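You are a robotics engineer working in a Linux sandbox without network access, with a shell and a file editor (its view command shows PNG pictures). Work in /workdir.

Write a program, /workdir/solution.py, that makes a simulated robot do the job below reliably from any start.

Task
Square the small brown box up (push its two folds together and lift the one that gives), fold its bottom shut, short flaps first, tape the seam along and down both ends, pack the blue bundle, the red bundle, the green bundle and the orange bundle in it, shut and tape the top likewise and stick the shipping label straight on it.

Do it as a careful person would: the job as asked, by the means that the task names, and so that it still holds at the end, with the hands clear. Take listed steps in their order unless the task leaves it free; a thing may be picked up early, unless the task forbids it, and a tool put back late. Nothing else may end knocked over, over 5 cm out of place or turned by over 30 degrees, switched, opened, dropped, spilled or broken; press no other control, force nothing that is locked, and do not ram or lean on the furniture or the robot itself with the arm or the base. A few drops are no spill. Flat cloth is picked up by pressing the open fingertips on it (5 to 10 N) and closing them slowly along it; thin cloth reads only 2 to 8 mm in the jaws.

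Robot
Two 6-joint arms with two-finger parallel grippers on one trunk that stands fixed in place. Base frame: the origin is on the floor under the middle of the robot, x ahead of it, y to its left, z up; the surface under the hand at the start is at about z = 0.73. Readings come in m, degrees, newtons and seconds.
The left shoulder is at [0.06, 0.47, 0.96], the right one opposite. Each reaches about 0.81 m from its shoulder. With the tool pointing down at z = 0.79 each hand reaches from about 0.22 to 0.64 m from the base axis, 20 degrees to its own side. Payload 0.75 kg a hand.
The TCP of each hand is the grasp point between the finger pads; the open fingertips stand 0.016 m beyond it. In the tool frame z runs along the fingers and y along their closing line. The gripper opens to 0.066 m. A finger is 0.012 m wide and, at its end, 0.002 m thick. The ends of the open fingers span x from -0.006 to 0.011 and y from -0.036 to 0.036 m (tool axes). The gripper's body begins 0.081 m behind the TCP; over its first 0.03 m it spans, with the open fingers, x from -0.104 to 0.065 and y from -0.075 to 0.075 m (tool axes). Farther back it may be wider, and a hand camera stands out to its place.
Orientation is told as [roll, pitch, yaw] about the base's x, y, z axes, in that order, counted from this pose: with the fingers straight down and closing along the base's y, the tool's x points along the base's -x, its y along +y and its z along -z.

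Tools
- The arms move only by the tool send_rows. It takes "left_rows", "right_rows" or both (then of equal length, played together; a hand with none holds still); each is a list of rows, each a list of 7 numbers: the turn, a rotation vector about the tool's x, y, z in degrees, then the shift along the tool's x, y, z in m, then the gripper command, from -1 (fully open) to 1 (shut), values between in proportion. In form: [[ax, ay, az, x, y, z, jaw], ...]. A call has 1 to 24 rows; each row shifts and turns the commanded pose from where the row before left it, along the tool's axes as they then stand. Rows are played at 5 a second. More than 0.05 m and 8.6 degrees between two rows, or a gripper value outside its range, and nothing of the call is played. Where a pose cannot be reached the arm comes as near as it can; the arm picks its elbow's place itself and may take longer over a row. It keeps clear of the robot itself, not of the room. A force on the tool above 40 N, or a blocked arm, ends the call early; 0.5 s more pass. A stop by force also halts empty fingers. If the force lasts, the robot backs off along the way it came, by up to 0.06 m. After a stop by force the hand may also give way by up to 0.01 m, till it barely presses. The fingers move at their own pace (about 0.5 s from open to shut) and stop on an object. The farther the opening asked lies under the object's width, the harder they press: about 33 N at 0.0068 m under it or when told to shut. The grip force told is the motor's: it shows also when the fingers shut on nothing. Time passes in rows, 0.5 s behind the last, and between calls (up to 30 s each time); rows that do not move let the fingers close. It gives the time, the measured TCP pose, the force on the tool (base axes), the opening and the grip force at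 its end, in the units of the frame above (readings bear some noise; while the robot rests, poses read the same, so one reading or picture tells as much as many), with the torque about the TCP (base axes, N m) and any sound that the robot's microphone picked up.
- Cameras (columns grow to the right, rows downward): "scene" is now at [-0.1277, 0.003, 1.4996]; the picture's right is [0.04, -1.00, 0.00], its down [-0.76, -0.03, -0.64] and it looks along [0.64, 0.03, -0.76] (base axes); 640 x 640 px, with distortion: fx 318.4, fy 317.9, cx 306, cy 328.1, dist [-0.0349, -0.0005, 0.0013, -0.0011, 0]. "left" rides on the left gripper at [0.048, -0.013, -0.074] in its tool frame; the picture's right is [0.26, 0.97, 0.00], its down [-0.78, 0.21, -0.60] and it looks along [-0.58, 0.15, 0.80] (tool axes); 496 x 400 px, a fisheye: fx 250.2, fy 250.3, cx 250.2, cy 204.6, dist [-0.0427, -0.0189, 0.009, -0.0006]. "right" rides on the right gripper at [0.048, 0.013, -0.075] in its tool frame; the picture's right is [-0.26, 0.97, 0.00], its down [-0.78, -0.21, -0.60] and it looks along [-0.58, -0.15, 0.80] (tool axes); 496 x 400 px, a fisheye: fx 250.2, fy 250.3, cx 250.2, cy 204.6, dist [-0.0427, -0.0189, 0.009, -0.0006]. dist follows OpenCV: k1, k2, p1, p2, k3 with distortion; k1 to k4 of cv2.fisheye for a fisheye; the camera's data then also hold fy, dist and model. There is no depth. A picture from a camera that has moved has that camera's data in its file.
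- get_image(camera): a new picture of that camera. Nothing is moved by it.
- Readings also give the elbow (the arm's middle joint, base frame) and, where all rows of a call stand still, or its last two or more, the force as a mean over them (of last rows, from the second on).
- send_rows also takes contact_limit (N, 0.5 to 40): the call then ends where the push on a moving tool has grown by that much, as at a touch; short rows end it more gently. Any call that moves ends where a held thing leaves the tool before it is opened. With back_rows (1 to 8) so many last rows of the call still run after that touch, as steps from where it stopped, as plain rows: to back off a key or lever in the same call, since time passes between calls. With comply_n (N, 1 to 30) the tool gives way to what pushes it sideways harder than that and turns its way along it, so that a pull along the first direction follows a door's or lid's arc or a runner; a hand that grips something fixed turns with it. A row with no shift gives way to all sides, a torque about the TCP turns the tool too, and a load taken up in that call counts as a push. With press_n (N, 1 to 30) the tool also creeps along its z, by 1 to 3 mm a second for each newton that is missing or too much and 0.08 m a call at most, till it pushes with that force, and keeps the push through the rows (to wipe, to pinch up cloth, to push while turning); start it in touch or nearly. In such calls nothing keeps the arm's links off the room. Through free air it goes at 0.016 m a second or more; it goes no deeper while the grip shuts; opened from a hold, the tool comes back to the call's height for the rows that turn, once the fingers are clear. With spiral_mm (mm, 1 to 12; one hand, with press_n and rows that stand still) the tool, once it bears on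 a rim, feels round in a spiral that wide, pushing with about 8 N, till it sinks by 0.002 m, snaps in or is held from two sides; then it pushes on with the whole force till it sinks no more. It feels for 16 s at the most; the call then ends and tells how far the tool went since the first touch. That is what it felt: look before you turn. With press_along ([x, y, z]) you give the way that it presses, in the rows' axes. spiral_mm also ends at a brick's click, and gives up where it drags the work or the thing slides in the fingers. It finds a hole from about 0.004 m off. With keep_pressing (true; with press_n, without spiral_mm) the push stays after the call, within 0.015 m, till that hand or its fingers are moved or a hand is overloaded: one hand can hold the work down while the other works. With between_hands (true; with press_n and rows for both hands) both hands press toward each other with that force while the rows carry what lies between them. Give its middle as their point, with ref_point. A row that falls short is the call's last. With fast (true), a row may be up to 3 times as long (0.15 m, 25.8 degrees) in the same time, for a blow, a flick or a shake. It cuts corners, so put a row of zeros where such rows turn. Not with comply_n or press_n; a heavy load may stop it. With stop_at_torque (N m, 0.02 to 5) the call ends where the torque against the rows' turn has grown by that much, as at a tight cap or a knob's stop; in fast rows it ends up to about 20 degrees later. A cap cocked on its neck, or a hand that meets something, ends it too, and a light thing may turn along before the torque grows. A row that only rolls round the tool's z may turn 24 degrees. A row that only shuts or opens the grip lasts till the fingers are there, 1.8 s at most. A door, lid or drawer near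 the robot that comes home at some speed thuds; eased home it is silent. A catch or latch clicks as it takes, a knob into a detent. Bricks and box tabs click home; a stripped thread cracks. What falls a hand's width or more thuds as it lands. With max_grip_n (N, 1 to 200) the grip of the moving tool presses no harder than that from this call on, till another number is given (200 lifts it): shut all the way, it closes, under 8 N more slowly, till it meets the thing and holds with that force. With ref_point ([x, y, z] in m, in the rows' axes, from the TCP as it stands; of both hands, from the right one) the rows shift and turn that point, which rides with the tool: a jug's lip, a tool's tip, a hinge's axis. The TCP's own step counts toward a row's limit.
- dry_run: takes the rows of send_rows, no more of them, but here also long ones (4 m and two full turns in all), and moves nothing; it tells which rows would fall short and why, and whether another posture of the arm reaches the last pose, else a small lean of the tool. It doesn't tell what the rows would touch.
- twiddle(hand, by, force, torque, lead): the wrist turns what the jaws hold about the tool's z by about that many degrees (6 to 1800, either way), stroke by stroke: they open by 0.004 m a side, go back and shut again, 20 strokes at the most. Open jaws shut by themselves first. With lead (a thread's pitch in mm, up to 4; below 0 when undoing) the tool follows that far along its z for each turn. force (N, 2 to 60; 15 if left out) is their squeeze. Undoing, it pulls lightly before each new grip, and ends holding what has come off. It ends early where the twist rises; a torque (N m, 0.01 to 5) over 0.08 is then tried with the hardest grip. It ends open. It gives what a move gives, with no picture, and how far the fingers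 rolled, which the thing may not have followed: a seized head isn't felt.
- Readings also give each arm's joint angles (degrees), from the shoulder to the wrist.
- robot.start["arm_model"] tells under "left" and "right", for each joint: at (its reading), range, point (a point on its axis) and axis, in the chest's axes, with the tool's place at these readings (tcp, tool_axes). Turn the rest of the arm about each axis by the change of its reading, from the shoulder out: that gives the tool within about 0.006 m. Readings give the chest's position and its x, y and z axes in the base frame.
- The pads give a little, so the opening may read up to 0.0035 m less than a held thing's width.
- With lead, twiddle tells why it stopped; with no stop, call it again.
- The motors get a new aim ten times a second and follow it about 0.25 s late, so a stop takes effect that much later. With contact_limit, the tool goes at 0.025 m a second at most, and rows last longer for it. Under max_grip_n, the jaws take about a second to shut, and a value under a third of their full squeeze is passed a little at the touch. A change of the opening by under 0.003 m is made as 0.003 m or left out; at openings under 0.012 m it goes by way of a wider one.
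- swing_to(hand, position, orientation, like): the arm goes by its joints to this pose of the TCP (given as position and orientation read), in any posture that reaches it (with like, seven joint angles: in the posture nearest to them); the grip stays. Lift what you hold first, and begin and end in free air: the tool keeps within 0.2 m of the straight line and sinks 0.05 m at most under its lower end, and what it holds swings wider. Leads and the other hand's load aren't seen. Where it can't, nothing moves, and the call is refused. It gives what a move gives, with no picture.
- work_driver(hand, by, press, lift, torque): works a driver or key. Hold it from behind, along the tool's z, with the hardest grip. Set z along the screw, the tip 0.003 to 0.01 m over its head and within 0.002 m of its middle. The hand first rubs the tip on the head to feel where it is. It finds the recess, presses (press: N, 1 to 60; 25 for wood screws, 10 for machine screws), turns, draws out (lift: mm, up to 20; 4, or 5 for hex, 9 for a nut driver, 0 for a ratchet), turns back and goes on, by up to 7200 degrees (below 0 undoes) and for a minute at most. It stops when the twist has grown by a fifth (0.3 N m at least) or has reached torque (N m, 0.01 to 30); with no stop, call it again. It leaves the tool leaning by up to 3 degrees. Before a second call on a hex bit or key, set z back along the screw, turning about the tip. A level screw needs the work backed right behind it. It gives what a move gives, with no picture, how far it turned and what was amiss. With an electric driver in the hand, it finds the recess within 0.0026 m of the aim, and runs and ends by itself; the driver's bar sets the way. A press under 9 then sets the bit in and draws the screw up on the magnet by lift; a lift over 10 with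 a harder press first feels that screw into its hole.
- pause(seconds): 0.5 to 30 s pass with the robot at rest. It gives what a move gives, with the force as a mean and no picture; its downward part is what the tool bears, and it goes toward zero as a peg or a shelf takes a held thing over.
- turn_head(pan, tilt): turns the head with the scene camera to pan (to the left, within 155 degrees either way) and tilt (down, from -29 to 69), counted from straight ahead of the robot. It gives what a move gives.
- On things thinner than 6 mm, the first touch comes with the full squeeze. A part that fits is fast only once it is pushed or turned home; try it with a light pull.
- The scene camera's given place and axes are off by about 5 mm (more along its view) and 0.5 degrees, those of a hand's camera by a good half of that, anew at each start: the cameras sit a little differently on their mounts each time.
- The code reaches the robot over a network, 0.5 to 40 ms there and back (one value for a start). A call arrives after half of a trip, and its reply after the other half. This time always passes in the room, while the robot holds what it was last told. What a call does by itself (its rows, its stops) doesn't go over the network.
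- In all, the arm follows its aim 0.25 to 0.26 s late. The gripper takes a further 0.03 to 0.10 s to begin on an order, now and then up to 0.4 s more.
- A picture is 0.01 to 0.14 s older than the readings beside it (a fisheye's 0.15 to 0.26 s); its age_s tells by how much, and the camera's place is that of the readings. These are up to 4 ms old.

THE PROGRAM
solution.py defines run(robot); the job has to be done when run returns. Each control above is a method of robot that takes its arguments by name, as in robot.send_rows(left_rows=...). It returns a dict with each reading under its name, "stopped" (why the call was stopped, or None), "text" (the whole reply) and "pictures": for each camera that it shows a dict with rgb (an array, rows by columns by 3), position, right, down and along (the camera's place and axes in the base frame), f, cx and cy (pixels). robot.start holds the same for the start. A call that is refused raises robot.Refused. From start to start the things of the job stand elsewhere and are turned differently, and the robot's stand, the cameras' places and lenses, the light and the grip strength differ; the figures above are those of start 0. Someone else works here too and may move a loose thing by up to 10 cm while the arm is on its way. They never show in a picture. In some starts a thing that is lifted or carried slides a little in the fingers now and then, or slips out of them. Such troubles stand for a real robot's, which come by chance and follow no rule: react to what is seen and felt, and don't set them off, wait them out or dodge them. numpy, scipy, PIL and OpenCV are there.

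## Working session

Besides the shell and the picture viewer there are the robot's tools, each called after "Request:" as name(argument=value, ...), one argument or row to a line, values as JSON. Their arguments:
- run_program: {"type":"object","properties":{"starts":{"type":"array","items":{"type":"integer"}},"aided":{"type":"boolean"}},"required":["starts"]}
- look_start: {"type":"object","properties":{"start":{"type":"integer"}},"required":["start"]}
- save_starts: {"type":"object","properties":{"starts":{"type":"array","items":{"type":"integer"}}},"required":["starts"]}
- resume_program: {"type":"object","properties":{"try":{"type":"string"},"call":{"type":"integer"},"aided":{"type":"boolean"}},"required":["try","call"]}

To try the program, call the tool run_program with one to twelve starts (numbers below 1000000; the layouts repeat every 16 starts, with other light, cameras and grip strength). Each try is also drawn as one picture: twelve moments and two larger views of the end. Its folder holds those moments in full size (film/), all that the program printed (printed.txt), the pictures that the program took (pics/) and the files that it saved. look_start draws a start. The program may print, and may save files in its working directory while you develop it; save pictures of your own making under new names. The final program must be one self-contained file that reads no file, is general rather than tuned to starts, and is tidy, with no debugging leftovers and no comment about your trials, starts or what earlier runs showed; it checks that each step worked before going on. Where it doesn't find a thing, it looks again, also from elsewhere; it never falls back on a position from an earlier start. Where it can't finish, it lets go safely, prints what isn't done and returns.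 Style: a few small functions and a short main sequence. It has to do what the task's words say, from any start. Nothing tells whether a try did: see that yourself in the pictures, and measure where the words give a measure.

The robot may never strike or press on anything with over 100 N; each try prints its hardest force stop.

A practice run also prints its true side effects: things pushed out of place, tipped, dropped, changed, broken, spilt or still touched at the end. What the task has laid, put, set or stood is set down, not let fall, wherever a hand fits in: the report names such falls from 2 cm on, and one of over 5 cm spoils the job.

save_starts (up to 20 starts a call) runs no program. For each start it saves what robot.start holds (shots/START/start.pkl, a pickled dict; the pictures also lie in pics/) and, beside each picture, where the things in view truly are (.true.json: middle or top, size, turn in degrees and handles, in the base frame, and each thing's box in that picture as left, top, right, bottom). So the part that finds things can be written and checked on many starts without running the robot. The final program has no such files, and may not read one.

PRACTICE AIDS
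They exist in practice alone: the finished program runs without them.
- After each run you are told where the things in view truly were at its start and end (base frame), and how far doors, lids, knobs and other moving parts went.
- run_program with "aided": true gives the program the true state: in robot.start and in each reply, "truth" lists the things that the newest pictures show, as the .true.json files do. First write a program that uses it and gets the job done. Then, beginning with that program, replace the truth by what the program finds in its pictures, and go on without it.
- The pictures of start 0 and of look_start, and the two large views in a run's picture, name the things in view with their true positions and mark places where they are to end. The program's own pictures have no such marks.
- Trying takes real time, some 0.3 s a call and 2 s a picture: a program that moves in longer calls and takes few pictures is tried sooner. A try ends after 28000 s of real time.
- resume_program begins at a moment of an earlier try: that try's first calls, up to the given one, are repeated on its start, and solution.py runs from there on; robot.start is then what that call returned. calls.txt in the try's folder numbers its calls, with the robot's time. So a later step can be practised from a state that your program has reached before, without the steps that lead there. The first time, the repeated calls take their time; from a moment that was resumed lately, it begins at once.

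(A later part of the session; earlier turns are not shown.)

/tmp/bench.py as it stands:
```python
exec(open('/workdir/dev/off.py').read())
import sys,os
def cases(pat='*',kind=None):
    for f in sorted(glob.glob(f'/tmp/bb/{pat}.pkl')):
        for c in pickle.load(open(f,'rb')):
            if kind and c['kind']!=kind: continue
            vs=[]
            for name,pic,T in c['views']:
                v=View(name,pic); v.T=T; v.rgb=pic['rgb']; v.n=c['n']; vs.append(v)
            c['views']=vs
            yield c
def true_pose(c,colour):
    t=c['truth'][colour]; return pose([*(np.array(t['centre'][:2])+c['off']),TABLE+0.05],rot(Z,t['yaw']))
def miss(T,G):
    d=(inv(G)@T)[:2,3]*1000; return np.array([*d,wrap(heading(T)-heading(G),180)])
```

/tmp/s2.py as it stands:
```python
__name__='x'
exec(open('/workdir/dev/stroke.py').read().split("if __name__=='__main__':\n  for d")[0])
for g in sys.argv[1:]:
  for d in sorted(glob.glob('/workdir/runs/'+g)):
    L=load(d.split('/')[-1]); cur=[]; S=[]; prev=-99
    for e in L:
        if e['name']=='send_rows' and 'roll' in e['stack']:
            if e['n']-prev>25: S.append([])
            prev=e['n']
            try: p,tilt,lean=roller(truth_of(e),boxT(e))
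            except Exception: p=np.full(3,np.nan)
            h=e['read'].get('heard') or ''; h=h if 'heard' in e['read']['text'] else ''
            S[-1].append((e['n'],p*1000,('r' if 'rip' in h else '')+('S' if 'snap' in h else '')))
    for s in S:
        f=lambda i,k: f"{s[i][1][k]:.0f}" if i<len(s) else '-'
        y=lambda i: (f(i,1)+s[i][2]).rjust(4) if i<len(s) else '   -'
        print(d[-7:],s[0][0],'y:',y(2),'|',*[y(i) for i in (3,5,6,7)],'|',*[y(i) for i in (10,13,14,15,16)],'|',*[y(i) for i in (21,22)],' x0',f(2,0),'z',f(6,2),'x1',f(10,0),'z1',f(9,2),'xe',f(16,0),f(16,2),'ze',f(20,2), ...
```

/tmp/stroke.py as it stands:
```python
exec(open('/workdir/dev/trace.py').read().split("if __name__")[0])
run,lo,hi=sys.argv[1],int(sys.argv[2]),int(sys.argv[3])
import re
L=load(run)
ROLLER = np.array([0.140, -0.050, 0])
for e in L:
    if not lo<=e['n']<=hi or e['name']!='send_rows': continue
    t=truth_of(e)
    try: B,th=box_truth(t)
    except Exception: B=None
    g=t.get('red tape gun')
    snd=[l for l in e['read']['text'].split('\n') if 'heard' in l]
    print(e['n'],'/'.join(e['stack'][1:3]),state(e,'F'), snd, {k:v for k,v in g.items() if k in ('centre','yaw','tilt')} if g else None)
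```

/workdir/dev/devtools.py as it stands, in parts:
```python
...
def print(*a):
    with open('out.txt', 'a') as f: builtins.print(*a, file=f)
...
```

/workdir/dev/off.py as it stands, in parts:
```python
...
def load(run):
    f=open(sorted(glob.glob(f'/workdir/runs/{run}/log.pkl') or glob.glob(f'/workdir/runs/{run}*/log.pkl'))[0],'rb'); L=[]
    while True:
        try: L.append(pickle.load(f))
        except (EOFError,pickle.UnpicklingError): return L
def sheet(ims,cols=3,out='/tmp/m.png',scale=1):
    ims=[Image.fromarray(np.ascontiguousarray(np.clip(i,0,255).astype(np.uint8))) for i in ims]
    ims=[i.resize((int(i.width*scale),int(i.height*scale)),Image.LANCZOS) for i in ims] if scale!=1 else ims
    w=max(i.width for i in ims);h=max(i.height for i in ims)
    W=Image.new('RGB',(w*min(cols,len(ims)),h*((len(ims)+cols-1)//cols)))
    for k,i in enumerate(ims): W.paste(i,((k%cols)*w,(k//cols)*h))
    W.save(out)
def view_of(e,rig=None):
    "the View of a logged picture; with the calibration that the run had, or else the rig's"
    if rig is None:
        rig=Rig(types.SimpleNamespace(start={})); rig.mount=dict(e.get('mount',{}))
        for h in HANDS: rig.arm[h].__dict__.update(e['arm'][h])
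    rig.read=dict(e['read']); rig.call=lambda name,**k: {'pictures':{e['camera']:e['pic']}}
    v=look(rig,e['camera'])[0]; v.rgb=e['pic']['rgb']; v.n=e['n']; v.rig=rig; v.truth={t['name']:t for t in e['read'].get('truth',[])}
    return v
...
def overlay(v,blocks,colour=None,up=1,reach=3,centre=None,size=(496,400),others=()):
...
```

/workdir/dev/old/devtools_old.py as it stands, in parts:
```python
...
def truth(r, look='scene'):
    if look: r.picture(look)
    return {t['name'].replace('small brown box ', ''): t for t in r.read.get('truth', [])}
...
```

```bash
cd /workdir; python3 - <<'EOF'
exec(open('dev/off.py').read())
ims=[]
for run,lo,hi in (('087_start70',470,900),('071_start10',790,830)):
    L=load(run); k=0; names=set()
    for e in L:
        if 'pic' in e and lo<=e['n']<=hi and e['camera']!='left':
            v=view_of(e); t=v.truth.get('red tape gun')
            if not t or t['centre'][2]>.79: continue
            c=np.array(t['centre']); d=np.linalg.norm(v.T[:3,3]-c)
            key=tuple(v.T[:3,3].round(1))
            if key in names or k>=(6 if '70' in run else 3): continue
            names.add(key); k+=1; print(run,e['n'],e['camera'],t)
            ims.append(overlay(v,[],None,up=d*(4 if v.fisheye else 3.3),centre=c,size=(400,330)))
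sheet(ims,3)
EOF
sed -n '/^GUN_GRIP/,/^def stroke/p' dev/s2.py | head -150; grep -n "^def \|^[A-Z_, ]* = " dev/s2.py | cut -c1-90
```

```text
087_start70 473 scene {'name': 'red tape gun', 'centre': [0.429, -0.49, 0.776], 'size': [0.307, 0.125, 0.058], 'yaw': 25.0, 'tilt': 90, 'foot_top_z': [0.696, 0.855], 'handles': [[0.347, -0.529, 0.748]]}
087_start70 846 right {'name': 'red tape gun', 'centre': [0.429, -0.49, 0.776], 'size': [0.307, 0.125, 0.058], 'yaw': 25.0, 'tilt': 90, 'foot_top_z': [0.696, 0.855], 'handles': [[0.347, -0.529, 0.748]]}
071_start10 790 scene {'name': 'red tape gun', 'centre': [0.517, -0.661, 0.759], 'size': [0.307, 0.125, 0.058], 'yaw': 175.0, 'tilt': 180, 'foot_top_z': [0.73, 0.788], 'handles': [[0.608, -0.687, 0.759]]}
071_start10 796 right {'name': 'red tape gun', 'centre': [0.517, -0.661, 0.759], 'size': [0.307, 0.125, 0.058], 'yaw': 175.0, 'tilt': 180, 'foot_top_z': [0.73, 0.788], 'handles': [[0.608, -0.687, 0.759]]}
071_start10 816 right {'name': 'red tape gun', 'centre': [0.517, -0.661, 0.759], 'size': [0.307, 0.125, 0.058], 'yaw': 175.0, 'tilt': 180, 'foot_top_z': [0.73, 0.788], 'handles': [[0.608, -0.687, 0.759]]}
GUN_GRIP = pose([-0.046, -0.017, -0.004], rot(Y, -45) @ rot(Z, 180) @ DOWN)
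GUN_HELD = pose([0.035, -0.017, 0.038], aim([0.782, 0, -0.623], y=-Y))
STROKE = {  # the roller's x, y and z from the middle of the lid, the gun's tilt, the push along x and z, the speed
    "approach": [(-0.155, -0.002, 0.07, 15, 0, 0, 0.06), (-0.152, -0.002, 0.02, 0, 0, 0, 0.06), (-0.15, -0.001, -0.046, -10, 0, 0, 0.06)],
    "first tail": [(-0.128, 0.002, -0.046, -10, 8, 0, 0.008), (-0.128, 0.003, -0.04, -10, 9, 0, 0.008), (-0.128, 0.005, -0.026, -10, 9, 0, 0.03)],
    "first edge": [(-0.128, 0.007, -0.002, -10, 9, 0, 0.03)],
    "first half": [(-0.134, -0.001, -0.002, -10, 0, 0, 0.008), (-0.134, -0.002, 0.024, -5, 0, 0, 0.04), (-0.102, -0.002, 0.024, 5, 0, 0, 0.04),
                   (-0.102, -0.002, 0.0115, 5, 0, -10, 0.01), (-0.102, -0.002, 0.024, 5, 0, 0, 0.02), (-0.08, -0.002, 0.024, 5, 0, 0, 0.04),
                   (-0.08, -0.002, 0.0115, 5, 0, -10, 0.01), (0, -0.003, 0.0115, 5, 1, -10, 0.04)],
    "second half": [(0.05, -0.003, 0.0115, 15, 1, -10, 0.04), (0.105, -0.004, 0.0115, 15, 1, -10, 0.04), (0.11, -0.004, 0.02, 20, 0, 0, 0.01)],
    "second edge": [(0.136, -0.004, 0.018, 56, 0, 0, 0.04), (0.134, -0.004, -0.006, 64, 0, 0, 0.04), (0.128, -0.004, -0.006, 66, -8, 0, 0.005)],
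    "second tail": [(0.128, -0.004, -0.013, 66, -9, -1, 0.03), (0.128, -0.005, -0.026, 66, -9, -1, 0.03)],
    "cut": [(0.128, -0.005, -0.026, 58, -9, -1, 0.04), (0.132, -0.005, -0.026, 50, -9, -1, 0.04), (0.138, -0.005, -0.028, 42, -7, 0, 0.04)],
    "leave": [(0.15, -0.004, -0.028, 44, 0, 0, 0.02), (0.17, -0.002, -0.028, 40, 0, 0, 0.04), (0.17, -0.002, 0.06, 25, 0, 0, 0.06)]}


def gun_at(T, x, y, z, tilt):
    """The gun with its roller at this place over the lid, leaning ahead by tilt."""
    R = rot(Y, tilt) @ np.column_stack([-Z, -X, Y])
    return T @ pose([x, y, LID + z] - R @ ROLLER, R)


def gun_way(gun):
    """The right hand's way down to the lying gun; it comes in nearly level, to keep the wrist bent."""
    def way(turn):
        T = gun @ pose(GUN_GRIP[:3, 3], rot(Z, turn) @ GUN_GRIP[:3, :3])
        return [pose(T[:3, 3] + height * Z, rot(gun[:3, 1], -pitch) @ T[:3, :3]) for height, pitch in ((0.21, 30), (0.08, 0), (0, 0))]
    return easiest("right", map(way, (0, 3, -3, 6, -6)), 4)


def take_gun(rig, seen):
    """Picks the gun up by its handle."""
    arm = rig.arm["right"]
    rig.grip(right=-1)
    for _ in range(3):
        way = gun_way(seen.gun)
        rig.enter("right", way)
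        rig.move(right=way[1])
        gun, share = find_gun(look(rig, "right", "scene"), seen.gun)
        print('   hover gun', round(share, 2))
        if share > 0.35 and near(gun, seen.gun, 0.015, 6):
            T, seen.gun = shifted(way[2], at(gun, GUN_GRIP[:3, 3]) - way[2][:3, 3]), gun
            rig.move(speed=0.06, right=T)
            rig.settle("right")
            rig.grip(right=1)
            require(0.015 < rig.opening("right") < 0.026, "the tape gun was missed")
            arm.load, arm.held, arm.home = 4 * Z, at(GUN_HELD, rim(GUN)), gun_way(seen.borrowed.setdefault("gun", gun))
            return rig.move(speed=0.05, right=shifted(T, 0.09 * Z))
        park(rig, "right")
        seen.gun = seek(rig, "tape gun", find_gun, right=SURVEY)
    raise Failed("the tape gun does not stay in its place")


def gun_in_hand(rig, views):
    """The gun's pose from the right hand; the hand and its camera may be a little off their places."""
    def gun(p):
        turned_in_grip = pose(GUN_GRIP[:3, 3], rot(Z, p[9])) @ pose(-GUN_GRIP[:3, 3])
        return shifted(T, p[:3]) @ pose([p[6], 0, p[7]], rot(Y, p[8])) @ GUN_HELD @ turned_in_grip

    def cameras(p):
        return [shifted(view.T, p[:3] + p[3:6]) if view.name in HANDS else view.T for view in views]
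    T = rig.pose("right")
    p, share = fit(lambda p: {"red": placed(gun(p), HANDLE + HUB), "orange": placed(gun(p), ROLL)},
                   [0.003] * 6 + [0.006, 0.006, 5, 3], views, (30, 20, 10, 5, 3, 2), cameras)
    print('gun', rig.n, np.round(p*([1e3]*8+[1,1]),1), round(share,2))
    require(share > 0.2 and near(gun(p), T @ GUN_HELD, 0.03, 14), "the tape gun has slid in the fingers")
    return inv(T) @ gun(p)


def astride_way(T):
    return [T @ tip([0.085, 0, LID + z], aim(leaning(X, 25), x=X)) for z in (0.08, -0.002)]


def beside_way(T):
    def way(flip, aside):
        R = rot(Y, aside) @ aim(leaning(-Y, 27), y=flip * Y)
        return [T @ tip([x, -0.07, LID + z], R) for x, z in ((0.085, 0.04), (0.05, 0.02), (0.05, 0))]
    return easiest("left", (way(flip, aside) for aside in (10, 15, 20) for flip in (-1, 1)))


def stroke_way(T):
3:TUBE = HINGE[LONG] + FLAP
4:STRAIGHT, FOLDED, SHUT = (0,) * 4, (90, 90, 53, 53), (90,) * 4
7:def resting(x, y, az, tilt, depth, lift=0.0):
13:def smooth(way):
17:def carry(rig, way, squeeze=0.0, weight=0.0, speed=0.1):
27:def pinch(h, lean, turn=0):
32:def stand_up_ways(T, goal):
41:def tip_up(rig, seen, goal):
65:def lifted_way(T, goal, lift):
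69:def open_box_ways(T, goal):
75:def shift_open_box(rig, seen, goal):
87:def hook(h, spot, lean, flip, aside):
93:def squeeze_ways(way, choices):
100:def squeeze_along(rig, seen, route, choices, force):
115:def sliding_hooks(h):
119:def tipping_hooks(h):
123:def tipping_way(T):
128:def upright(box):
132:def stand(rig, seen, goal, will_do):
147:def lay_down(rig, seen):
157:FLAP_MOMENT = (0.29, 0.42)
158:OVER_FOLD = [(a, lean, 0.043, out) for a, lean, out in ((-8, 20, 0.062), (5, 25, 0.062
160:OVER_CHOICES = [(1, -14, -0.012), (-1, 14, 0.012)]
161:SHORT_FOLD = [(a, lean, 0.034, 0.062) for a, lean in ((-10, 20), (5, 22), (12, 24), (2
163:SPAN_FOLD = [(a, lean, 0.066, 0.062) for a, lean in ((-10, 20), (5, 22), (12, 24), (20
164:LONG_FOLD = [(a, lean, 0.034, 0.06) for a, lean in ((-10, 15), (3, 20), (10, 23), (18,
168:def asides(along_hinge=0.0):
184:        R = rot(Z, self.yaw) @ rot(n, aside) @ aim(leaning(n, lean), y=n * flip)
194:def begin_folds(rig, seen, **folds):
199:def push_flaps(rig, stages, **folds):
212:def let_flaps_set(rig, seen):
221:def shut_bottom(rig, seen):
239:SPANNER = Fold(SHORT, -1, SPAN_FOLD, [(1, 0, -0.03)], 11)
242:def span(rig, T):
258:def shut_top(rig, seen):
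275:ROLLER = np.array([0.142, -0.047, 0])
276:GUN_GRIP = pose([-0.046, -0.017, -0.004], rot(Y, -45) @ rot(Z, 180) @ DOWN)
277:GUN_HELD = pose([0.035, -0.017, 0.038], aim([0.782, 0, -0.623], y=-Y))
278:STROKE = {  # the roller's x, y and z from the middle of the lid, the gun's tilt, the 
292:def gun_at(T, x, y, z, tilt):
294:    R = rot(Y, tilt) @ np.column_stack([-Z, -X, Y])
298:def gun_way(gun):
301:        T = gun @ pose(GUN_GRIP[:3, 3], rot(Z, turn) @ GUN_GRIP[:3, :3])
306:def take_gun(rig, seen):
329:def gun_in_hand(rig, views):
337:    T = rig.pose("right")
345:def astride_way(T):
349:def beside_way(T):
351:        R = rot(Y, aside) @ aim(leaning(-Y, 27), y=flip * Y)
356:def stroke_way(T):
360:def taping_room(seen, T):
374:def stand_for_tape(rig, seen):
381:def roll(rig, T, held, *parts):
399:def run_tape(rig, seen):
428:def return_gun(rig, seen):
438:def tape_seam(rig, seen):
449:FLOOR = CARD / 2 - HINGE[SHORT]
450:PACKING_PLACE = resting(0.36, 0.03, 90, 0, LID)
451:SLOTS = ((-0.074, 15), (-0.052, 11), (0.074, -15), (0.008, 0))
454:def in_box(T, x, z, lean=0.0, yaw=0.0):
456:    R = rot(Y, lean) @ rot(Z, 90 + yaw)
460:def stow_way(T, grip, x, lean):
469:def bundle_in_hand(rig, colour):
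481:def pack(rig, seen, colour, slot):
504:LABEL_PLACE = pose([0, 0.042, LID])
507:def label_way(label):
516:def laying_way(T, flip):
519:        R = aim(leaning(-X, lean), x=flip * Y)
525:def dab_way(label, x, R):
529:def take_label(rig, seen):
550:def lay_label(rig, seen, flip):
567:def label_on_lid(rig, seen):
575:def stick_label(rig, seen):
```

View /tmp/m.png

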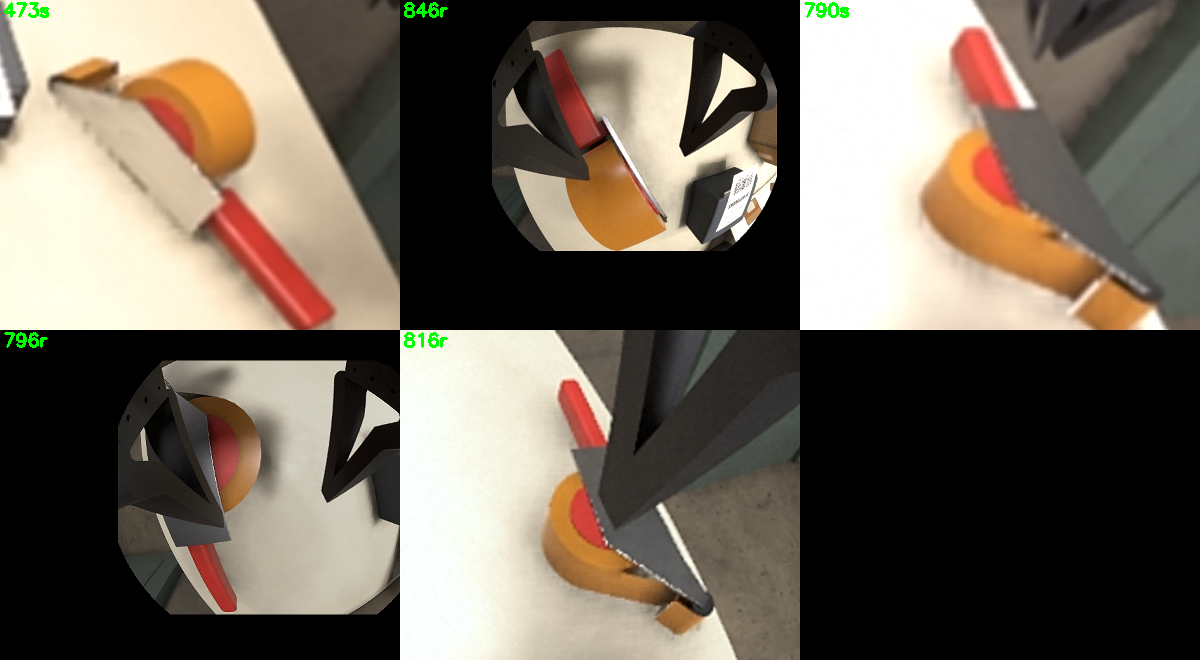

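```bash
cd /workdir; sed -n '356,592p' dev/s2.py
```

```text
def stroke_way(T):
    return [gun_at(T, *p[:4]) @ inv(GUN_HELD) for part in STROKE.values() for p in part]


def taping_room(seen, T):
    """How far the box may be off this place and still have both ends in reach, stand on the table and be clear of the label's feeder."""
    way, taken, far = stroke_way(T), [(pose(), HALF + CARD)], np.linalg.norm((T[:3, 3] - shoulder("left"))[:2])
    if T[2, 3] < TABLE + 0.1:
        way.append(T @ SPANNER.pose(*SPAN_FOLD[0], *SPANNER.choices[0]))
        taken.append((pose(-0.15 * X), [0.04, 0.03]))
        far += 0.01
    else:
        way.append(T @ Fold(SHORT, -1, OVER_FOLD, []).pose(*OVER_FOLD[0], *OVER_CHOICES[1]))
    wrists = np.array([at(G, -HAND_LENGTH * Z) for G in way])
    return min(0.602 - np.linalg.norm(wrists - shoulder("right"), axis=1).max(), wrists[:, 0].min() + 0.075, 0.67 - far,
               at(T, HALF[0] * X)[0] - seen.table[0] + 0.01, spacing(rim(placed(seen.label, FEEDER)), placed(T, taken)))


def stand_for_tape(rig, seen):
    depth = LID if seen.box.lower.min() > 45 else TUBE
    places = (resting(*p, 0, depth) for p in corners(np.arange(0.34, 0.43, 0.01), np.arange(-0.1, 0.01, 0.01), range(139, 156, 3)))
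    if not upright(seen.box) or taping_room(seen, seen.box.T) < 0:
        stand(rig, seen, max(places, key=lambda T: taping_room(seen, T)), lambda T: taping_room(seen, T) > 0)


def roll(rig, T, held, *parts):
    """Leads the roller through parts of the stroke, on a wall as much farther as the gun gives; tells what was heard in each."""
    sounds, give = {}, 0
    for part in parts:
        rig.heard = ""
        for x, y, z, tilt, ahead, up, speed in STROKE[part]:
            give *= abs(ahead) > 5
            rig.arm["right"].load = T[:3, :3] @ [ahead, 0, up]
            rig.move(speed=speed, spin=20, right=gun_at(T, x + give, y, z, tilt) @ inv(held))
            miss = (rig.pose("right") - rig.goal("right"))[:3, 3]
            require(np.linalg.norm(miss) < 0.026, "the roller has left its way")
            give = np.clip(give + 0.7 * miss @ T[:3, 0], -0.016, 0.016)
            if part == "cut" and "snap" in rig.heard:
                break
        sounds[part] = rig.heard
    return sounds


def run_tape(rig, seen):
    """Runs the gun up one end, along the seam and down the other end, while the left hand keeps the flaps shut.

    Tells whether the tape was heard to come off the roll all the way without a break."""
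    rig.grip(left=-1)
    ways = reach_for_box(rig, seen, lambda T: {"right": stroke_way(T), "left": astride_way(T)})
    views = look(rig, "scene", "right")
    T, held = find_box(views[:1], seen.box)[0].T, gun_in_hand(rig, views)
    rig.arm["left"].load = -13 * Z
    rig.move(speed=0.05, left=ways["left"][1])
    roll(rig, T, held, "approach")
    rig.settle("right")
    sounds = roll(rig, T, held, "first tail", "first edge", "first half")
    rise(rig, 0.05, "left")
    rig.arm["left"].jaw = 0.8
    rig.move(speed=0.06, left=beside_way(T))
    rig.arm["left"].load = -15 * Z
    rig.move(left=rig.goal("left"))
    sounds |= roll(rig, T, held, "second half")
    held = gun_in_hand(rig, look(rig, "scene", "right"))
    sounds |= roll(rig, T, held, "second edge", "second tail", "cut", "leave")
    rise(rig, 0.06, "left")
    park(rig, "left")
    rig.move(right=gun_at(T, 0, 0, 0.08, 10) @ inv(held))
    print('   laid', list(sounds.values()))
    return (all("rip" in sounds[part] for part in ("first tail", "first half", "second half", "second tail"))
            and not any("snap" in sounds[part] for part in ("first edge", "first half", "second half", "second edge")))


def return_gun(rig, seen):
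    """Lays the gun back where it was borrowed; if it has slipped from the hand, it is picked up again first."""
    if "gun" in seen.borrowed:
        if not rig.arm["right"].home:
            take_gun(rig, seen)
        put_back(rig, "right")
        seen.gun = seen.borrowed.pop("gun")
        park(rig, "right")


def tape_seam(rig, seen):
    if not seen.taped:
        stand_for_tape(rig, seen)
        take_gun(rig, seen)
        expect(seen, upper=SHUT)
        seen.taped = run_tape(rig, seen)
        return_gun(rig, seen)
    seen.taped &= locate(rig, seen).upper.min() > 75
    require(seen.taped, "the tape has not taken all along")


FLOOR = CARD / 2 - HINGE[SHORT]
PACKING_PLACE = resting(0.36, 0.03, 90, 0, LID)
SLOTS = ((-0.074, 15), (-0.052, 11), (0.074, -15), (0.008, 0))


def in_box(T, x, z, lean=0.0, yaw=0.0):
    """A bundle across the box, the middle of its foot at x, its lowest edge z over the floor, its top leaning to the left."""
    R = rot(Y, lean) @ rot(Z, 90 + yaw)
    return T @ pose([x, 0, FLOOR + z + BUNDLE[1] / 2 * abs(np.sin(np.radians(lean)))] + R @ [0, 0, BUNDLE[2] / 2], R)


def stow_way(T, grip, x, lean):
    """In between the flaps slantwise, then across and down into its place."""
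    def way(yaw):
        poses = [(0.01, 0.21, 0, yaw), (0.01, 0.15, 0, yaw), (0.01, 0.145, 0, 0), (0.01, 0.11, 0, 0)]
        poses += [(0.01 + 0.35 * x, 0.012, 0.4 * lean, 0), (x, 0.008, lean, 0), (x, -0.003, lean, 0)]
        return [in_box(T, *p) @ grip for p in poses]
    return easiest("left", map(way, (-50, 50)))


def bundle_in_hand(rig, colour):
    """How the left hand holds a bundle, from the outline of its cover."""
    def bundle(p):
        return pose([p[0], 0, p[1]], rot(Y, p[2])) @ inv(BUNDLE_GRIP)
    views, T = look(rig, "scene"), rig.pose("left")
    side = np.sign(at(BUNDLE_GRIP @ inv(T), views[0].T[:3, 3])[1])
    cover = [(pose([0, side * 0.0155, 0]), BUNDLE * [0.5, 0.01, 0.48])]
    p, share = fit(lambda p: {colour: placed(T @ bundle(p), cover)}, [0.006, 0.006, 8], views, (12, 8, 5, 3, 2))
    print('   in hand', colour, np.round(p*[1e3,1e3,1],1), round(share,2))
    return inv(bundle(p)) if share > 0.5 else BUNDLE_GRIP


def pack(rig, seen, colour, slot):
    """Stands a bundle in the box; a far one is first brought nearer, so that it can be taken squarely."""
    if colour not in seen.bundles:
        return
    stand(rig, seen, PACKING_PLACE, lambda T: near(T, PACKING_PLACE, 0.02, 6))
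    if abs(grasp_way(seen.bundles[colour])[1][2, 1]) > 0.05:
        move_aside(rig, seen, colour, [(level(seen.box.T), [0.2, 0.17])])
    take_bundle(rig, seen, colour)
    rig.arm["left"].load = BUNDLE_WEIGHT * Z
    rig.move(speed=0.08, left=rig.arm["left"].home[0])
    reach_for_box(rig, seen, lambda T: {"left": stow_way(T, BUNDLE_GRIP, *slot)})
    grip = note_bundle(rig, seen.bundles[colour], bundle_in_hand(rig, colour))
    require(near(grip, BUNDLE_GRIP, 0.02, 12), "the bundle has slid in the fingers")
    for T in stow_way(seen.box.T, grip, *slot):
        rig.move(speed=0.06, left=T)
        require(near(rig.pose("left"), T, 0.018, 6), "the bundle does not go in")
    del seen.bundles[colour]
    release(rig, "left")
    rise(rig, 0.09, "left")
    look(rig, "left")
    locate(rig, seen)


LABEL_PLACE = pose([0, 0.042, LID])


def label_way(label):
    """The right hand's way on to the label's free end, and off the feeder with it; it lies as flat as the trunk lets it."""
    def hold(flip, x, z):
        poses = [label @ tip([x - 0.043, 0, z - 0.003], aim(leaning(-X, lean), x=flip * Y)) for lean in range(70, 30, -5)]
        return next(filter(clear_of_trunk, poses), poses[-1])
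    stations = ((-0.035, 0.01), (0, 0), (-0.03, 0.015), (-0.06, 0.03), (-0.09, 0.06), (-0.09, 0.15))
    return easiest("right", ([hold(flip, *station) for station in stations] for flip in (1, -1)))


def laying_way(T, flip):
    """The right hand lowers the label on the lid, its far end first."""
    def hold(chord, lean):
        R = aim(leaning(-X, lean), x=flip * Y)
        end = [0.057, 0, 0.003] + rot(Y, chord) @ [-0.113, 0, 0]
        return T @ LABEL_PLACE @ tip(end + 0.014 * R[:, 2] + 0.007 * (1 - chord / 40) * Z, R)
    return easiest("right", ([shifted(hold(40, lean), 0.03 * Z)] + [hold(chord, lean) for chord in (40, 30, 20, 10, 5)] for lean in (60, 55, 50, 45)))


def dab_way(label, x, R):
    return [label @ tip([x, 0, z], R) for z in (0.03, 0)]


def take_label(rig, seen):
    """Peels the label off its feeder; tells which way round the hand holds it."""
    rig.grip(left=1, right=jaw_for(0.024))
    for _ in range(3):
        way = label_way(seen.label)
        rig.enter("right", way)
        label, share = find_label(look(rig, "scene", "right"), seen.label)
        print('   hover label', round(share, 2))
        if share > 0.35 and near(label, seen.label, 0.012, 5):
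            rig.settle("right")
            rig.move(speed=0.04, right=way[1])
            rig.settle("right")
            rig.grip(right=1)
            rig.move(speed=0.04, right=way[2:])
            rig.arm["right"].held = corners(0, (-0.04, 0.04), 0.12)
            return np.sign(way[1][:3, 0] @ seen.label[:3, 1])
        park(rig, "right")
        seen.label = seek(rig, "label", lambda views: find_label(views, seen.label), right=SURVEY)
    raise Failed("the label does not stay in its place")


def lay_label(rig, seen, flip):
    """Lowers the label on the lid, where the left hand tacks it down before the right one lets go."""
    way = reach_for_box(rig, seen, lambda T: {"right": laying_way(T, flip)})["right"]
    for T in way[1:]:
        rig.move(speed=0.04, right=T)
        rig.settle("right", tries=1)
    T, rig.arm["right"].held = seen.box.T, np.zeros((0, 3))
    press = dab_way(T @ LABEL_PLACE, 0.03, aim(leaning(X, 25), x=X))
    rig.enter("left", press)
    rig.settle("left")
    rig.arm["left"].load = -8 * Z
    rig.move(speed=0.04, left=press[1])
    rig.grip(right=jaw_for(0.008))
    rig.move(speed=0.03, right=shifted(way[-1], 0.004 * Z - 0.04 * T[:3, 0]))
    rise(rig, 0.08, *HANDS)


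def label_on_lid(rig, seen):
    """The label's pose if it lies on the box."""
    place = locate(rig, seen).T @ LABEL_PLACE
    label, share = place_of(look(rig, "scene"), "plain", LABEL, place, 0.028, 18, 0.004)
    print('   on lid', round(share, 2), np.round((inv(place) @ label)[:2, 3] * 1000), round(heading(inv(place) @ label), 1))
    return label if share > 0.4 and near(label, place, 0.035, 25) else None


def stick_label(rig, seen):
    """Lays the label on the lid and dabs it down all over."""
    label = label_on_lid(rig, seen)
    if label is None:
        lay_label(rig, seen, take_label(rig, seen))
        label = label_on_lid(rig, seen)
    require(label is not None, "the label is not on the box")
    rig.grip(right=1)
    way = easiest("right", (dab_way(label, 0, aim(leaning(-X, 8), x=flip * Y)) for flip in (1, -1)))
    rig.enter("right", way)
    for x, y in ((0, 0), (-0.025, 0), (-0.047, -0.022), (-0.047, 0.022), (0, 0.025), (0.047, 0.022), (0.047, -0.022), (0, -0.025)):
        above, on = (shifted(T, label[:3, :3] @ [x, y, 0]) for T in way)
        rig.move(right=above)
        rig.arm["right"].load = -8 * Z
        rig.move(speed=0.05, right=on)
        rise(rig, 0.02, "right")
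    label = label_on_lid(rig, seen)
    require(label is not None and abs(heading(inv(seen.box.T) @ label)) < 6, "the label is not straight")
```

```bash
cd /workdir; sed -n '1,274p' dev/s2.py
```

```text
TUBE = HINGE[LONG] + FLAP
STRAIGHT, FOLDED, SHUT = (0,) * 4, (90, 90, 53, 53), (90,) * 4


def resting(x, y, az, tilt, depth, lift=0.0):
    """The box on the table, its upper end tilted toward the robot; depth is from its middle to its lower end."""
    t = np.radians(tilt)
    return pose([x, y, TABLE + lift + (HALF[1] + CARD) * abs(np.sin(t)) + depth * np.cos(t)], rot(Z, az) @ rot(X, -tilt))


def smooth(way):
    return [along(way, s) for s in np.arange(0, len(way) - 0.9, 1 / 3)]


def carry(rig, way, squeeze=0.0, weight=0.0, speed=0.1):
    """Takes the box, which both hands hold, through the poses of the way."""
    grips = {h: inv(way[0]) @ rig.goal(h) for h in HANDS}
    for A, B in zip(way, way[1:]):
        for h in HANDS:
            rig.arm[h].load = squeeze * SIDE[h] * B[:3, 0] + weight / 2 * Z * (B is not way[-1])
        slow = near(A, B, 0.02, 1)
        rig.move(speed=0.025 if slow else speed, **{h: [T @ grips[h] for T in smooth([A, B])[1:]] for h in HANDS})


def pinch(h, lean, turn=0):
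    """The fingers on either face of a short flap, the hand leaning away from the robot by this much."""
    return pose([-SIDE[h] * (HALF[0] + CARD / 2), 0, 0.123], rot(X, lean) @ aim(-Z, x=Y) @ rot(Z, turn))


def stand_up_ways(T, goal):
    depth, y = goal[2, 3] - TABLE, max((T[1, 3] + goal[1, 3]) / 2, -0.05)
    half = resting(0.42, y, 90, 45, depth)
    first = [T, shifted(T, 0.01 * Z), resting(T[0, 3], y, 90, 68, depth, 0.01), shifted(half, 0.01 * Z), half]
    second = [half, shifted(half, 0.01 * Z), resting(0.4, y, 90, 22, depth, 0.01),
              resting(goal[0, 3], y, (90 + heading(goal)) / 2, 0, depth, 0.012), shifted(goal, 0.012 * Z), goal]
    return first, second


def tip_up(rig, seen, goal):
    """Takes the lying box by its short flaps and stands it on its far end, with a new grip half way."""
    def planner(T):
        first, second = stand_up_ways(T, goal)
        return {h: easiest(h, ([T @ pinch(h, 52) @ pose(-0.06 * Z)] + [B @ pinch(h, 52) for B in first] + [B @ pinch(h, lean) for B in second + [shifted(goal, 0.03 * Z)]]
                               for lean in (-10, 0, 12, 24))) for h in HANDS}
    rig.grip(left=-1, right=-1)
    ways = reach_for_box(rig, seen, planner)
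    first, second = stand_up_ways(seen.box.T, goal)
    expect(seen, T=goal, opening=90)
    expect(seen, T=resting(0.44, first[-1][1, 3], 90, 0, TUBE), opening=90)
    rig.move(speed=0.06, **{h: way[1] for h, way in ways.items()})
    rig.grip(left=1, right=1)
    carry(rig, first)
    for h, way in ways.items():
        rig.grip(**{h: 0.3})
        rig.move(**{h: way[len(first) + 1]})
        rig.grip(**{h: 1})
    carry(rig, second)
    rig.grip(left=0, right=0)
    rise(rig, 0.045, *HANDS)
    locate(rig, seen)


def lifted_way(T, goal, lift):
    return [T] + [shifted(blend(T, goal, s), lift * Z) for s in (0, 0.5, 1)] + [goal]


def open_box_ways(T, goal):
    def course(G):
        return [T @ G @ pose(-0.05 * Z)] + [B @ G for B in lifted_way(T, goal, 0.008)]
    return {h: easiest(h, (course(pinch(h, lean, turn)) for lean in (0, 12, -12, 24, -24) for turn in (0, 180))) for h in HANDS}


def shift_open_box(rig, seen, goal):
    """Takes the standing box by its short flaps and sets it down elsewhere."""
    rig.grip(left=-1, right=-1)
    ways = reach_for_box(rig, seen, lambda T: open_box_ways(T, goal))
    rig.move(speed=0.06, **{h: way[1] for h, way in ways.items()})
    rig.grip(left=1, right=1)
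    carry(rig, lifted_way(seen.box.T, goal, 0.008), weight=BUNDLE_WEIGHT * (len(COLOURS) - len(seen.bundles)), speed=0.08)
    rig.grip(left=0, right=0)
    rise(rig, 0.045, *HANDS)
    locate(rig, seen)


def hook(h, spot, lean, flip, aside):
    """The outer finger's pad on an end wall, the inner finger beyond that wall's edge."""
    n = -SIDE[h] * X
    return tip(n * (HALF[0] + CARD) + [0, *spot], rot(X, aside) @ aim(leaning(n, lean), y=n * flip), flip * 0.033)


def squeeze_ways(way, choices):
    def course(h, G):
        beside = shifted(G, -0.02 * SIDE[h] * X)
        return [shifted(way[0] @ beside, 0.06 * Z), way[0] @ beside] + [B @ G for B in way] + [way[-1] @ beside, shifted(way[-1] @ beside, 0.08 * Z)]
    return {h: easiest(h, (course(h, G) for G in choices(h))) for h in HANDS}


def squeeze_along(rig, seen, route, choices, force):
    """Holds the box between the hands by its end walls and takes it along the route that begins where it stands."""
    rig.grip(left=-1, right=-1)
    ways = reach_for_box(rig, seen, lambda T: squeeze_ways(route(T), choices))
    way = route(seen.box.T)
    rig.move(**{h: w[1] for h, w in ways.items()})
    rig.settle(*HANDS)
    rig.move(speed=0.03, **{h: w[2] for h, w in ways.items()})
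    carry(rig, way[:1] + way, force)
    rig.relax(*HANDS)
    rig.move(speed=0.04, **{h: w[-2] for h, w in ways.items()})
    rig.move(**{h: w[-1] for h, w in ways.items()})
    locate(rig, seen)


def sliding_hooks(h):
    return (hook(h, (0, LID - 0.022), 32, flip, aside) for aside in (0, -12, 12, -24) for flip in (1, -1))


def tipping_hooks(h):
    return (hook(h, (0.058, 0.02), 54, flip, -55) for flip in (-SIDE[h], SIDE[h]))


def tipping_way(T):
    way = [resting(T[0, 3] + (0.45 - T[0, 3]) * s, T[1, 3], heading(T), -90 * s, TUBE, 0.015) for s in np.linspace(0, 1, 4)]
    return [T] + way + [shifted(way[-1], -0.015 * Z)]


def upright(box):
    return box.T[2, 2] > 0.5


def stand(rig, seen, goal, will_do):
    """Gets the box to stand at the goal, or at a place that will do, in the way that its state allows."""
    for _ in range(3):
        if not upright(seen.box):
            tip_up(rig, seen, goal)
        elif not will_do(seen.box.T):
            for share in (0.5, 1):
                expect(seen, T=blend(seen.box.T, goal, share))
            if seen.box.upper.max() < 20:
                shift_open_box(rig, seen, goal)
            else:
                squeeze_along(rig, seen, lambda T: lifted_way(T, goal, 0.004), sliding_hooks, 7 if seen.bundles else 10)
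    require(upright(seen.box) and (will_do(seen.box.T) or near(seen.box.T, goal, 0.025, 8)), "the box does not stand in its place")


def lay_down(rig, seen):
    """Slides the box before the robot and lays it on its side, the taped end away from the robot."""
    goal = resting(0.4, -0.01, 90, 0, TUBE)
    if upright(seen.box):
        stand(rig, seen, goal, lambda T: near(T, goal, 0.03, 10))
        expect(seen, T=tipping_way(seen.box.T)[-1] @ pose(R=rot(X, 180)), upper=STRAIGHT, lower=SHUT)
        squeeze_along(rig, seen, tipping_way, tipping_hooks, 10)
        require(not upright(seen.box), "the box still stands")


FLAP_MOMENT = (0.29, 0.42)
OVER_FOLD = [(a, lean, 0.043, out) for a, lean, out in ((-8, 20, 0.062), (5, 25, 0.062), (12, 25, 0.062), (20, 28, 0.062), (30, 30, 0.062), (45, 33, 0.06),
                                                        (65, 35, 0.056), (90, 33, 0.05), (110, 24, 0.047), (125, 15, 0.045), (136, 11, 0.044))]
OVER_CHOICES = [(1, -14, -0.012), (-1, 14, 0.012)]
SHORT_FOLD = [(a, lean, 0.034, 0.062) for a, lean in ((-10, 20), (5, 22), (12, 24), (20, 26), (30, 28), (45, 32), (62, 36))] + [
    (75, 36, 0.025, 0.056), (86, 36, 0.016, 0.052), (98, 36, 0.012, 0.05)]
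SPAN_FOLD = [(a, lean, 0.066, 0.062) for a, lean in ((-10, 20), (5, 22), (12, 24), (20, 25), (30, 25), (45, 22), (62, 16), (75, 12), (86, 9), (95, 7))]
LONG_FOLD = [(a, lean, 0.034, 0.06) for a, lean in ((-10, 15), (3, 20), (10, 23), (18, 26), (28, 28), (38, 32), (50, 36), (62, 40))] + [
    (70, 40, 0.025, 0.056), (80, 38, 0.016, 0.052), (88, 36, 0.012, 0.05), (97, 36, 0.012, 0.05)]


def asides(along_hinge=0.0):
    return [(flip, aside, along_hinge) for aside in (0, 10, -10, 20, -20, 30, -30) for flip in (1, -1)]


class Fold:
    """A hand's way of folding an upper flap in with its outer finger's pad.

    Each step tells the flap's angle, the hand's lean, its opening and how far from the hinge it presses; each choice
    tells which finger does it, how far the hand leans aside and where along the hinge it is."""

    def __init__(self, kind, side, steps, choices, yaw=0.0):
        self.kind, self.side, self.steps, self.choices, self.yaw = kind, side, steps, choices, yaw

    def pose(self, angle, lean, opening, out, flip, aside, along_hinge):
        n = self.side * np.eye(3)[self.kind]
        hinge = n * (HALF[self.kind] + CARD / 2) + Z * HINGE[self.kind] + along_hinge * np.cross(Z, n)
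        R = rot(Z, self.yaw) @ rot(n, aside) @ aim(leaning(n, lean), y=n * flip)
        return tip(hinge + out * -leaning(-n, angle) - CARD / 2 * leaning(n, 90 - angle), R, flip * opening / 2)

    def plan(self, h, T):
        ways = ([T @ self.pose(*step, *choice) for step in self.steps] for choice in self.choices)
        self.way = easiest(h, ([drawn_in(h, shifted(way[0], 0.04 * Z))] + way for way in ways))
        self.out = self.side * T[:3, self.kind]
        return self.way


def begin_folds(rig, seen, **folds):
    rig.grip(**{h: jaw_for(fold.steps[0][2]) for h, fold in folds.items()})
    reach_for_box(rig, seen, lambda T: {h: fold.plan(h, T) for h, fold in folds.items()})


def push_flaps(rig, stages, **folds):
    """Takes the flaps through these steps of their folds."""
    for i in stages:
        for h, fold in folds.items():
            angle, _, opening, out = fold.steps[i]
            rig.arm[h].jaw = jaw_for(opening)
            rig.arm[h].load = FLAP_MOMENT[fold.kind] / out * np.clip(angle / 15, 0, 1) * leaning(fold.out, 90 - angle)
        rig.move(speed=0.05, **{h: fold.way[i + 1] for h, fold in folds.items()})
        require(all(near(rig.pose(h), rig.goal(h), 0.017, 10) for h in folds), "a flap is stuck")
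        if angle < 80:
            rig.insist(*folds, gain=0.5)


def let_flaps_set(rig, seen):
    """Keeps the long flaps down till their creases have given."""
    seen.taped = False
    expect(seen, upper=FOLDED)
    rig.call("pause", seconds=15)
    rise(rig, 0.08, *HANDS)
    require(locate(rig, seen).upper.min() > 35, "a flap has stayed open")


def shut_bottom(rig, seen):
    """Bends the short flaps far into the empty box, so that they stay down, and folds the long ones over them."""
    stand_for_tape(rig, seen)
    if seen.box.upper[2:].max() < 15:
        folds = {h: Fold(SHORT, -SIDE[h], OVER_FOLD, OVER_CHOICES) for h in HANDS}
        begin_folds(rig, seen, **folds)
        seen.box = seen.box.but(upper=(92, 92, 0, 0))
        push_flaps(rig, range(len(OVER_FOLD)), **folds)
        rig.call("pause", seconds=30)
        rig.relax(*HANDS)
        rig.move(speed=0.08, **{h: fold.way[-2:6:-1] for h, fold in folds.items()})
        locate(rig, seen)
    folds = {h: Fold(LONG, SIDE[h], LONG_FOLD, asides()) for h in HANDS}
    begin_folds(rig, seen, **folds)
    push_flaps(rig, range(len(LONG_FOLD)), **folds)
    let_flaps_set(rig, seen)


SPANNER = Fold(SHORT, -1, SPAN_FOLD, [(1, 0, -0.03)], 11)


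def span(rig, T):
    """Slides the open right hand along the seam till it has a fingertip on each short flap."""
    R, arm = rot(Z, SPANNER.yaw) @ aim(-Z, y=-X), rig.arm["right"]
    level_hand = tip([0, 0.035, HINGE[SHORT] - 0.007], R)
    leant = tip(at(level_hand, [0.003, 0.033, 0.016]) + 0.002 * Z, rot(Y, -7) @ R, 0.033)
    arm.trim, arm.load = np.zeros(6), -4.5 * Z
    for _ in range(7):
        rig.move(speed=0.02, right=T @ leant)
        miss = (rig.pose("right") - rig.goal("right"))[:3, 3] @ T[:3, 0]
        if miss > -0.0015:
            break
        arm.load = arm.load + np.clip(-miss / 0.005, 0.5, 1.5) * T[:3, 0]
    arm.load = -9 * Z
    rig.move(speed=0.02, right=T @ level_hand)


def shut_top(rig, seen):
    """The right hand keeps both short flaps down while the far long flap goes over them; then the near one follows."""
    stand_for_tape(rig, seen)
    folds = {"left": Fold(SHORT, 1, SHORT_FOLD, [(1, 0, -0.04)]), "right": SPANNER}
    begin_folds(rig, seen, **folds)
    push_flaps(rig, range(len(SHORT_FOLD)), **folds)
    span(rig, seen.box.T)
    folds = {"left": Fold(LONG, -1, LONG_FOLD, [(1, -15, 0.07)]), "right": Fold(LONG, 1, LONG_FOLD, asides(0.05))}
    for h, fold in folds.items():
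        rise(rig, 0.1, h)
        rig.arm[h].jaw = jaw_for(LONG_FOLD[0][2])
        rig.enter(h, fold.plan(h, seen.box.T))
        push_flaps(rig, range(8), **{h: fold})
    push_flaps(rig, range(8, len(LONG_FOLD)), **folds)
    let_flaps_set(rig, seen)
```

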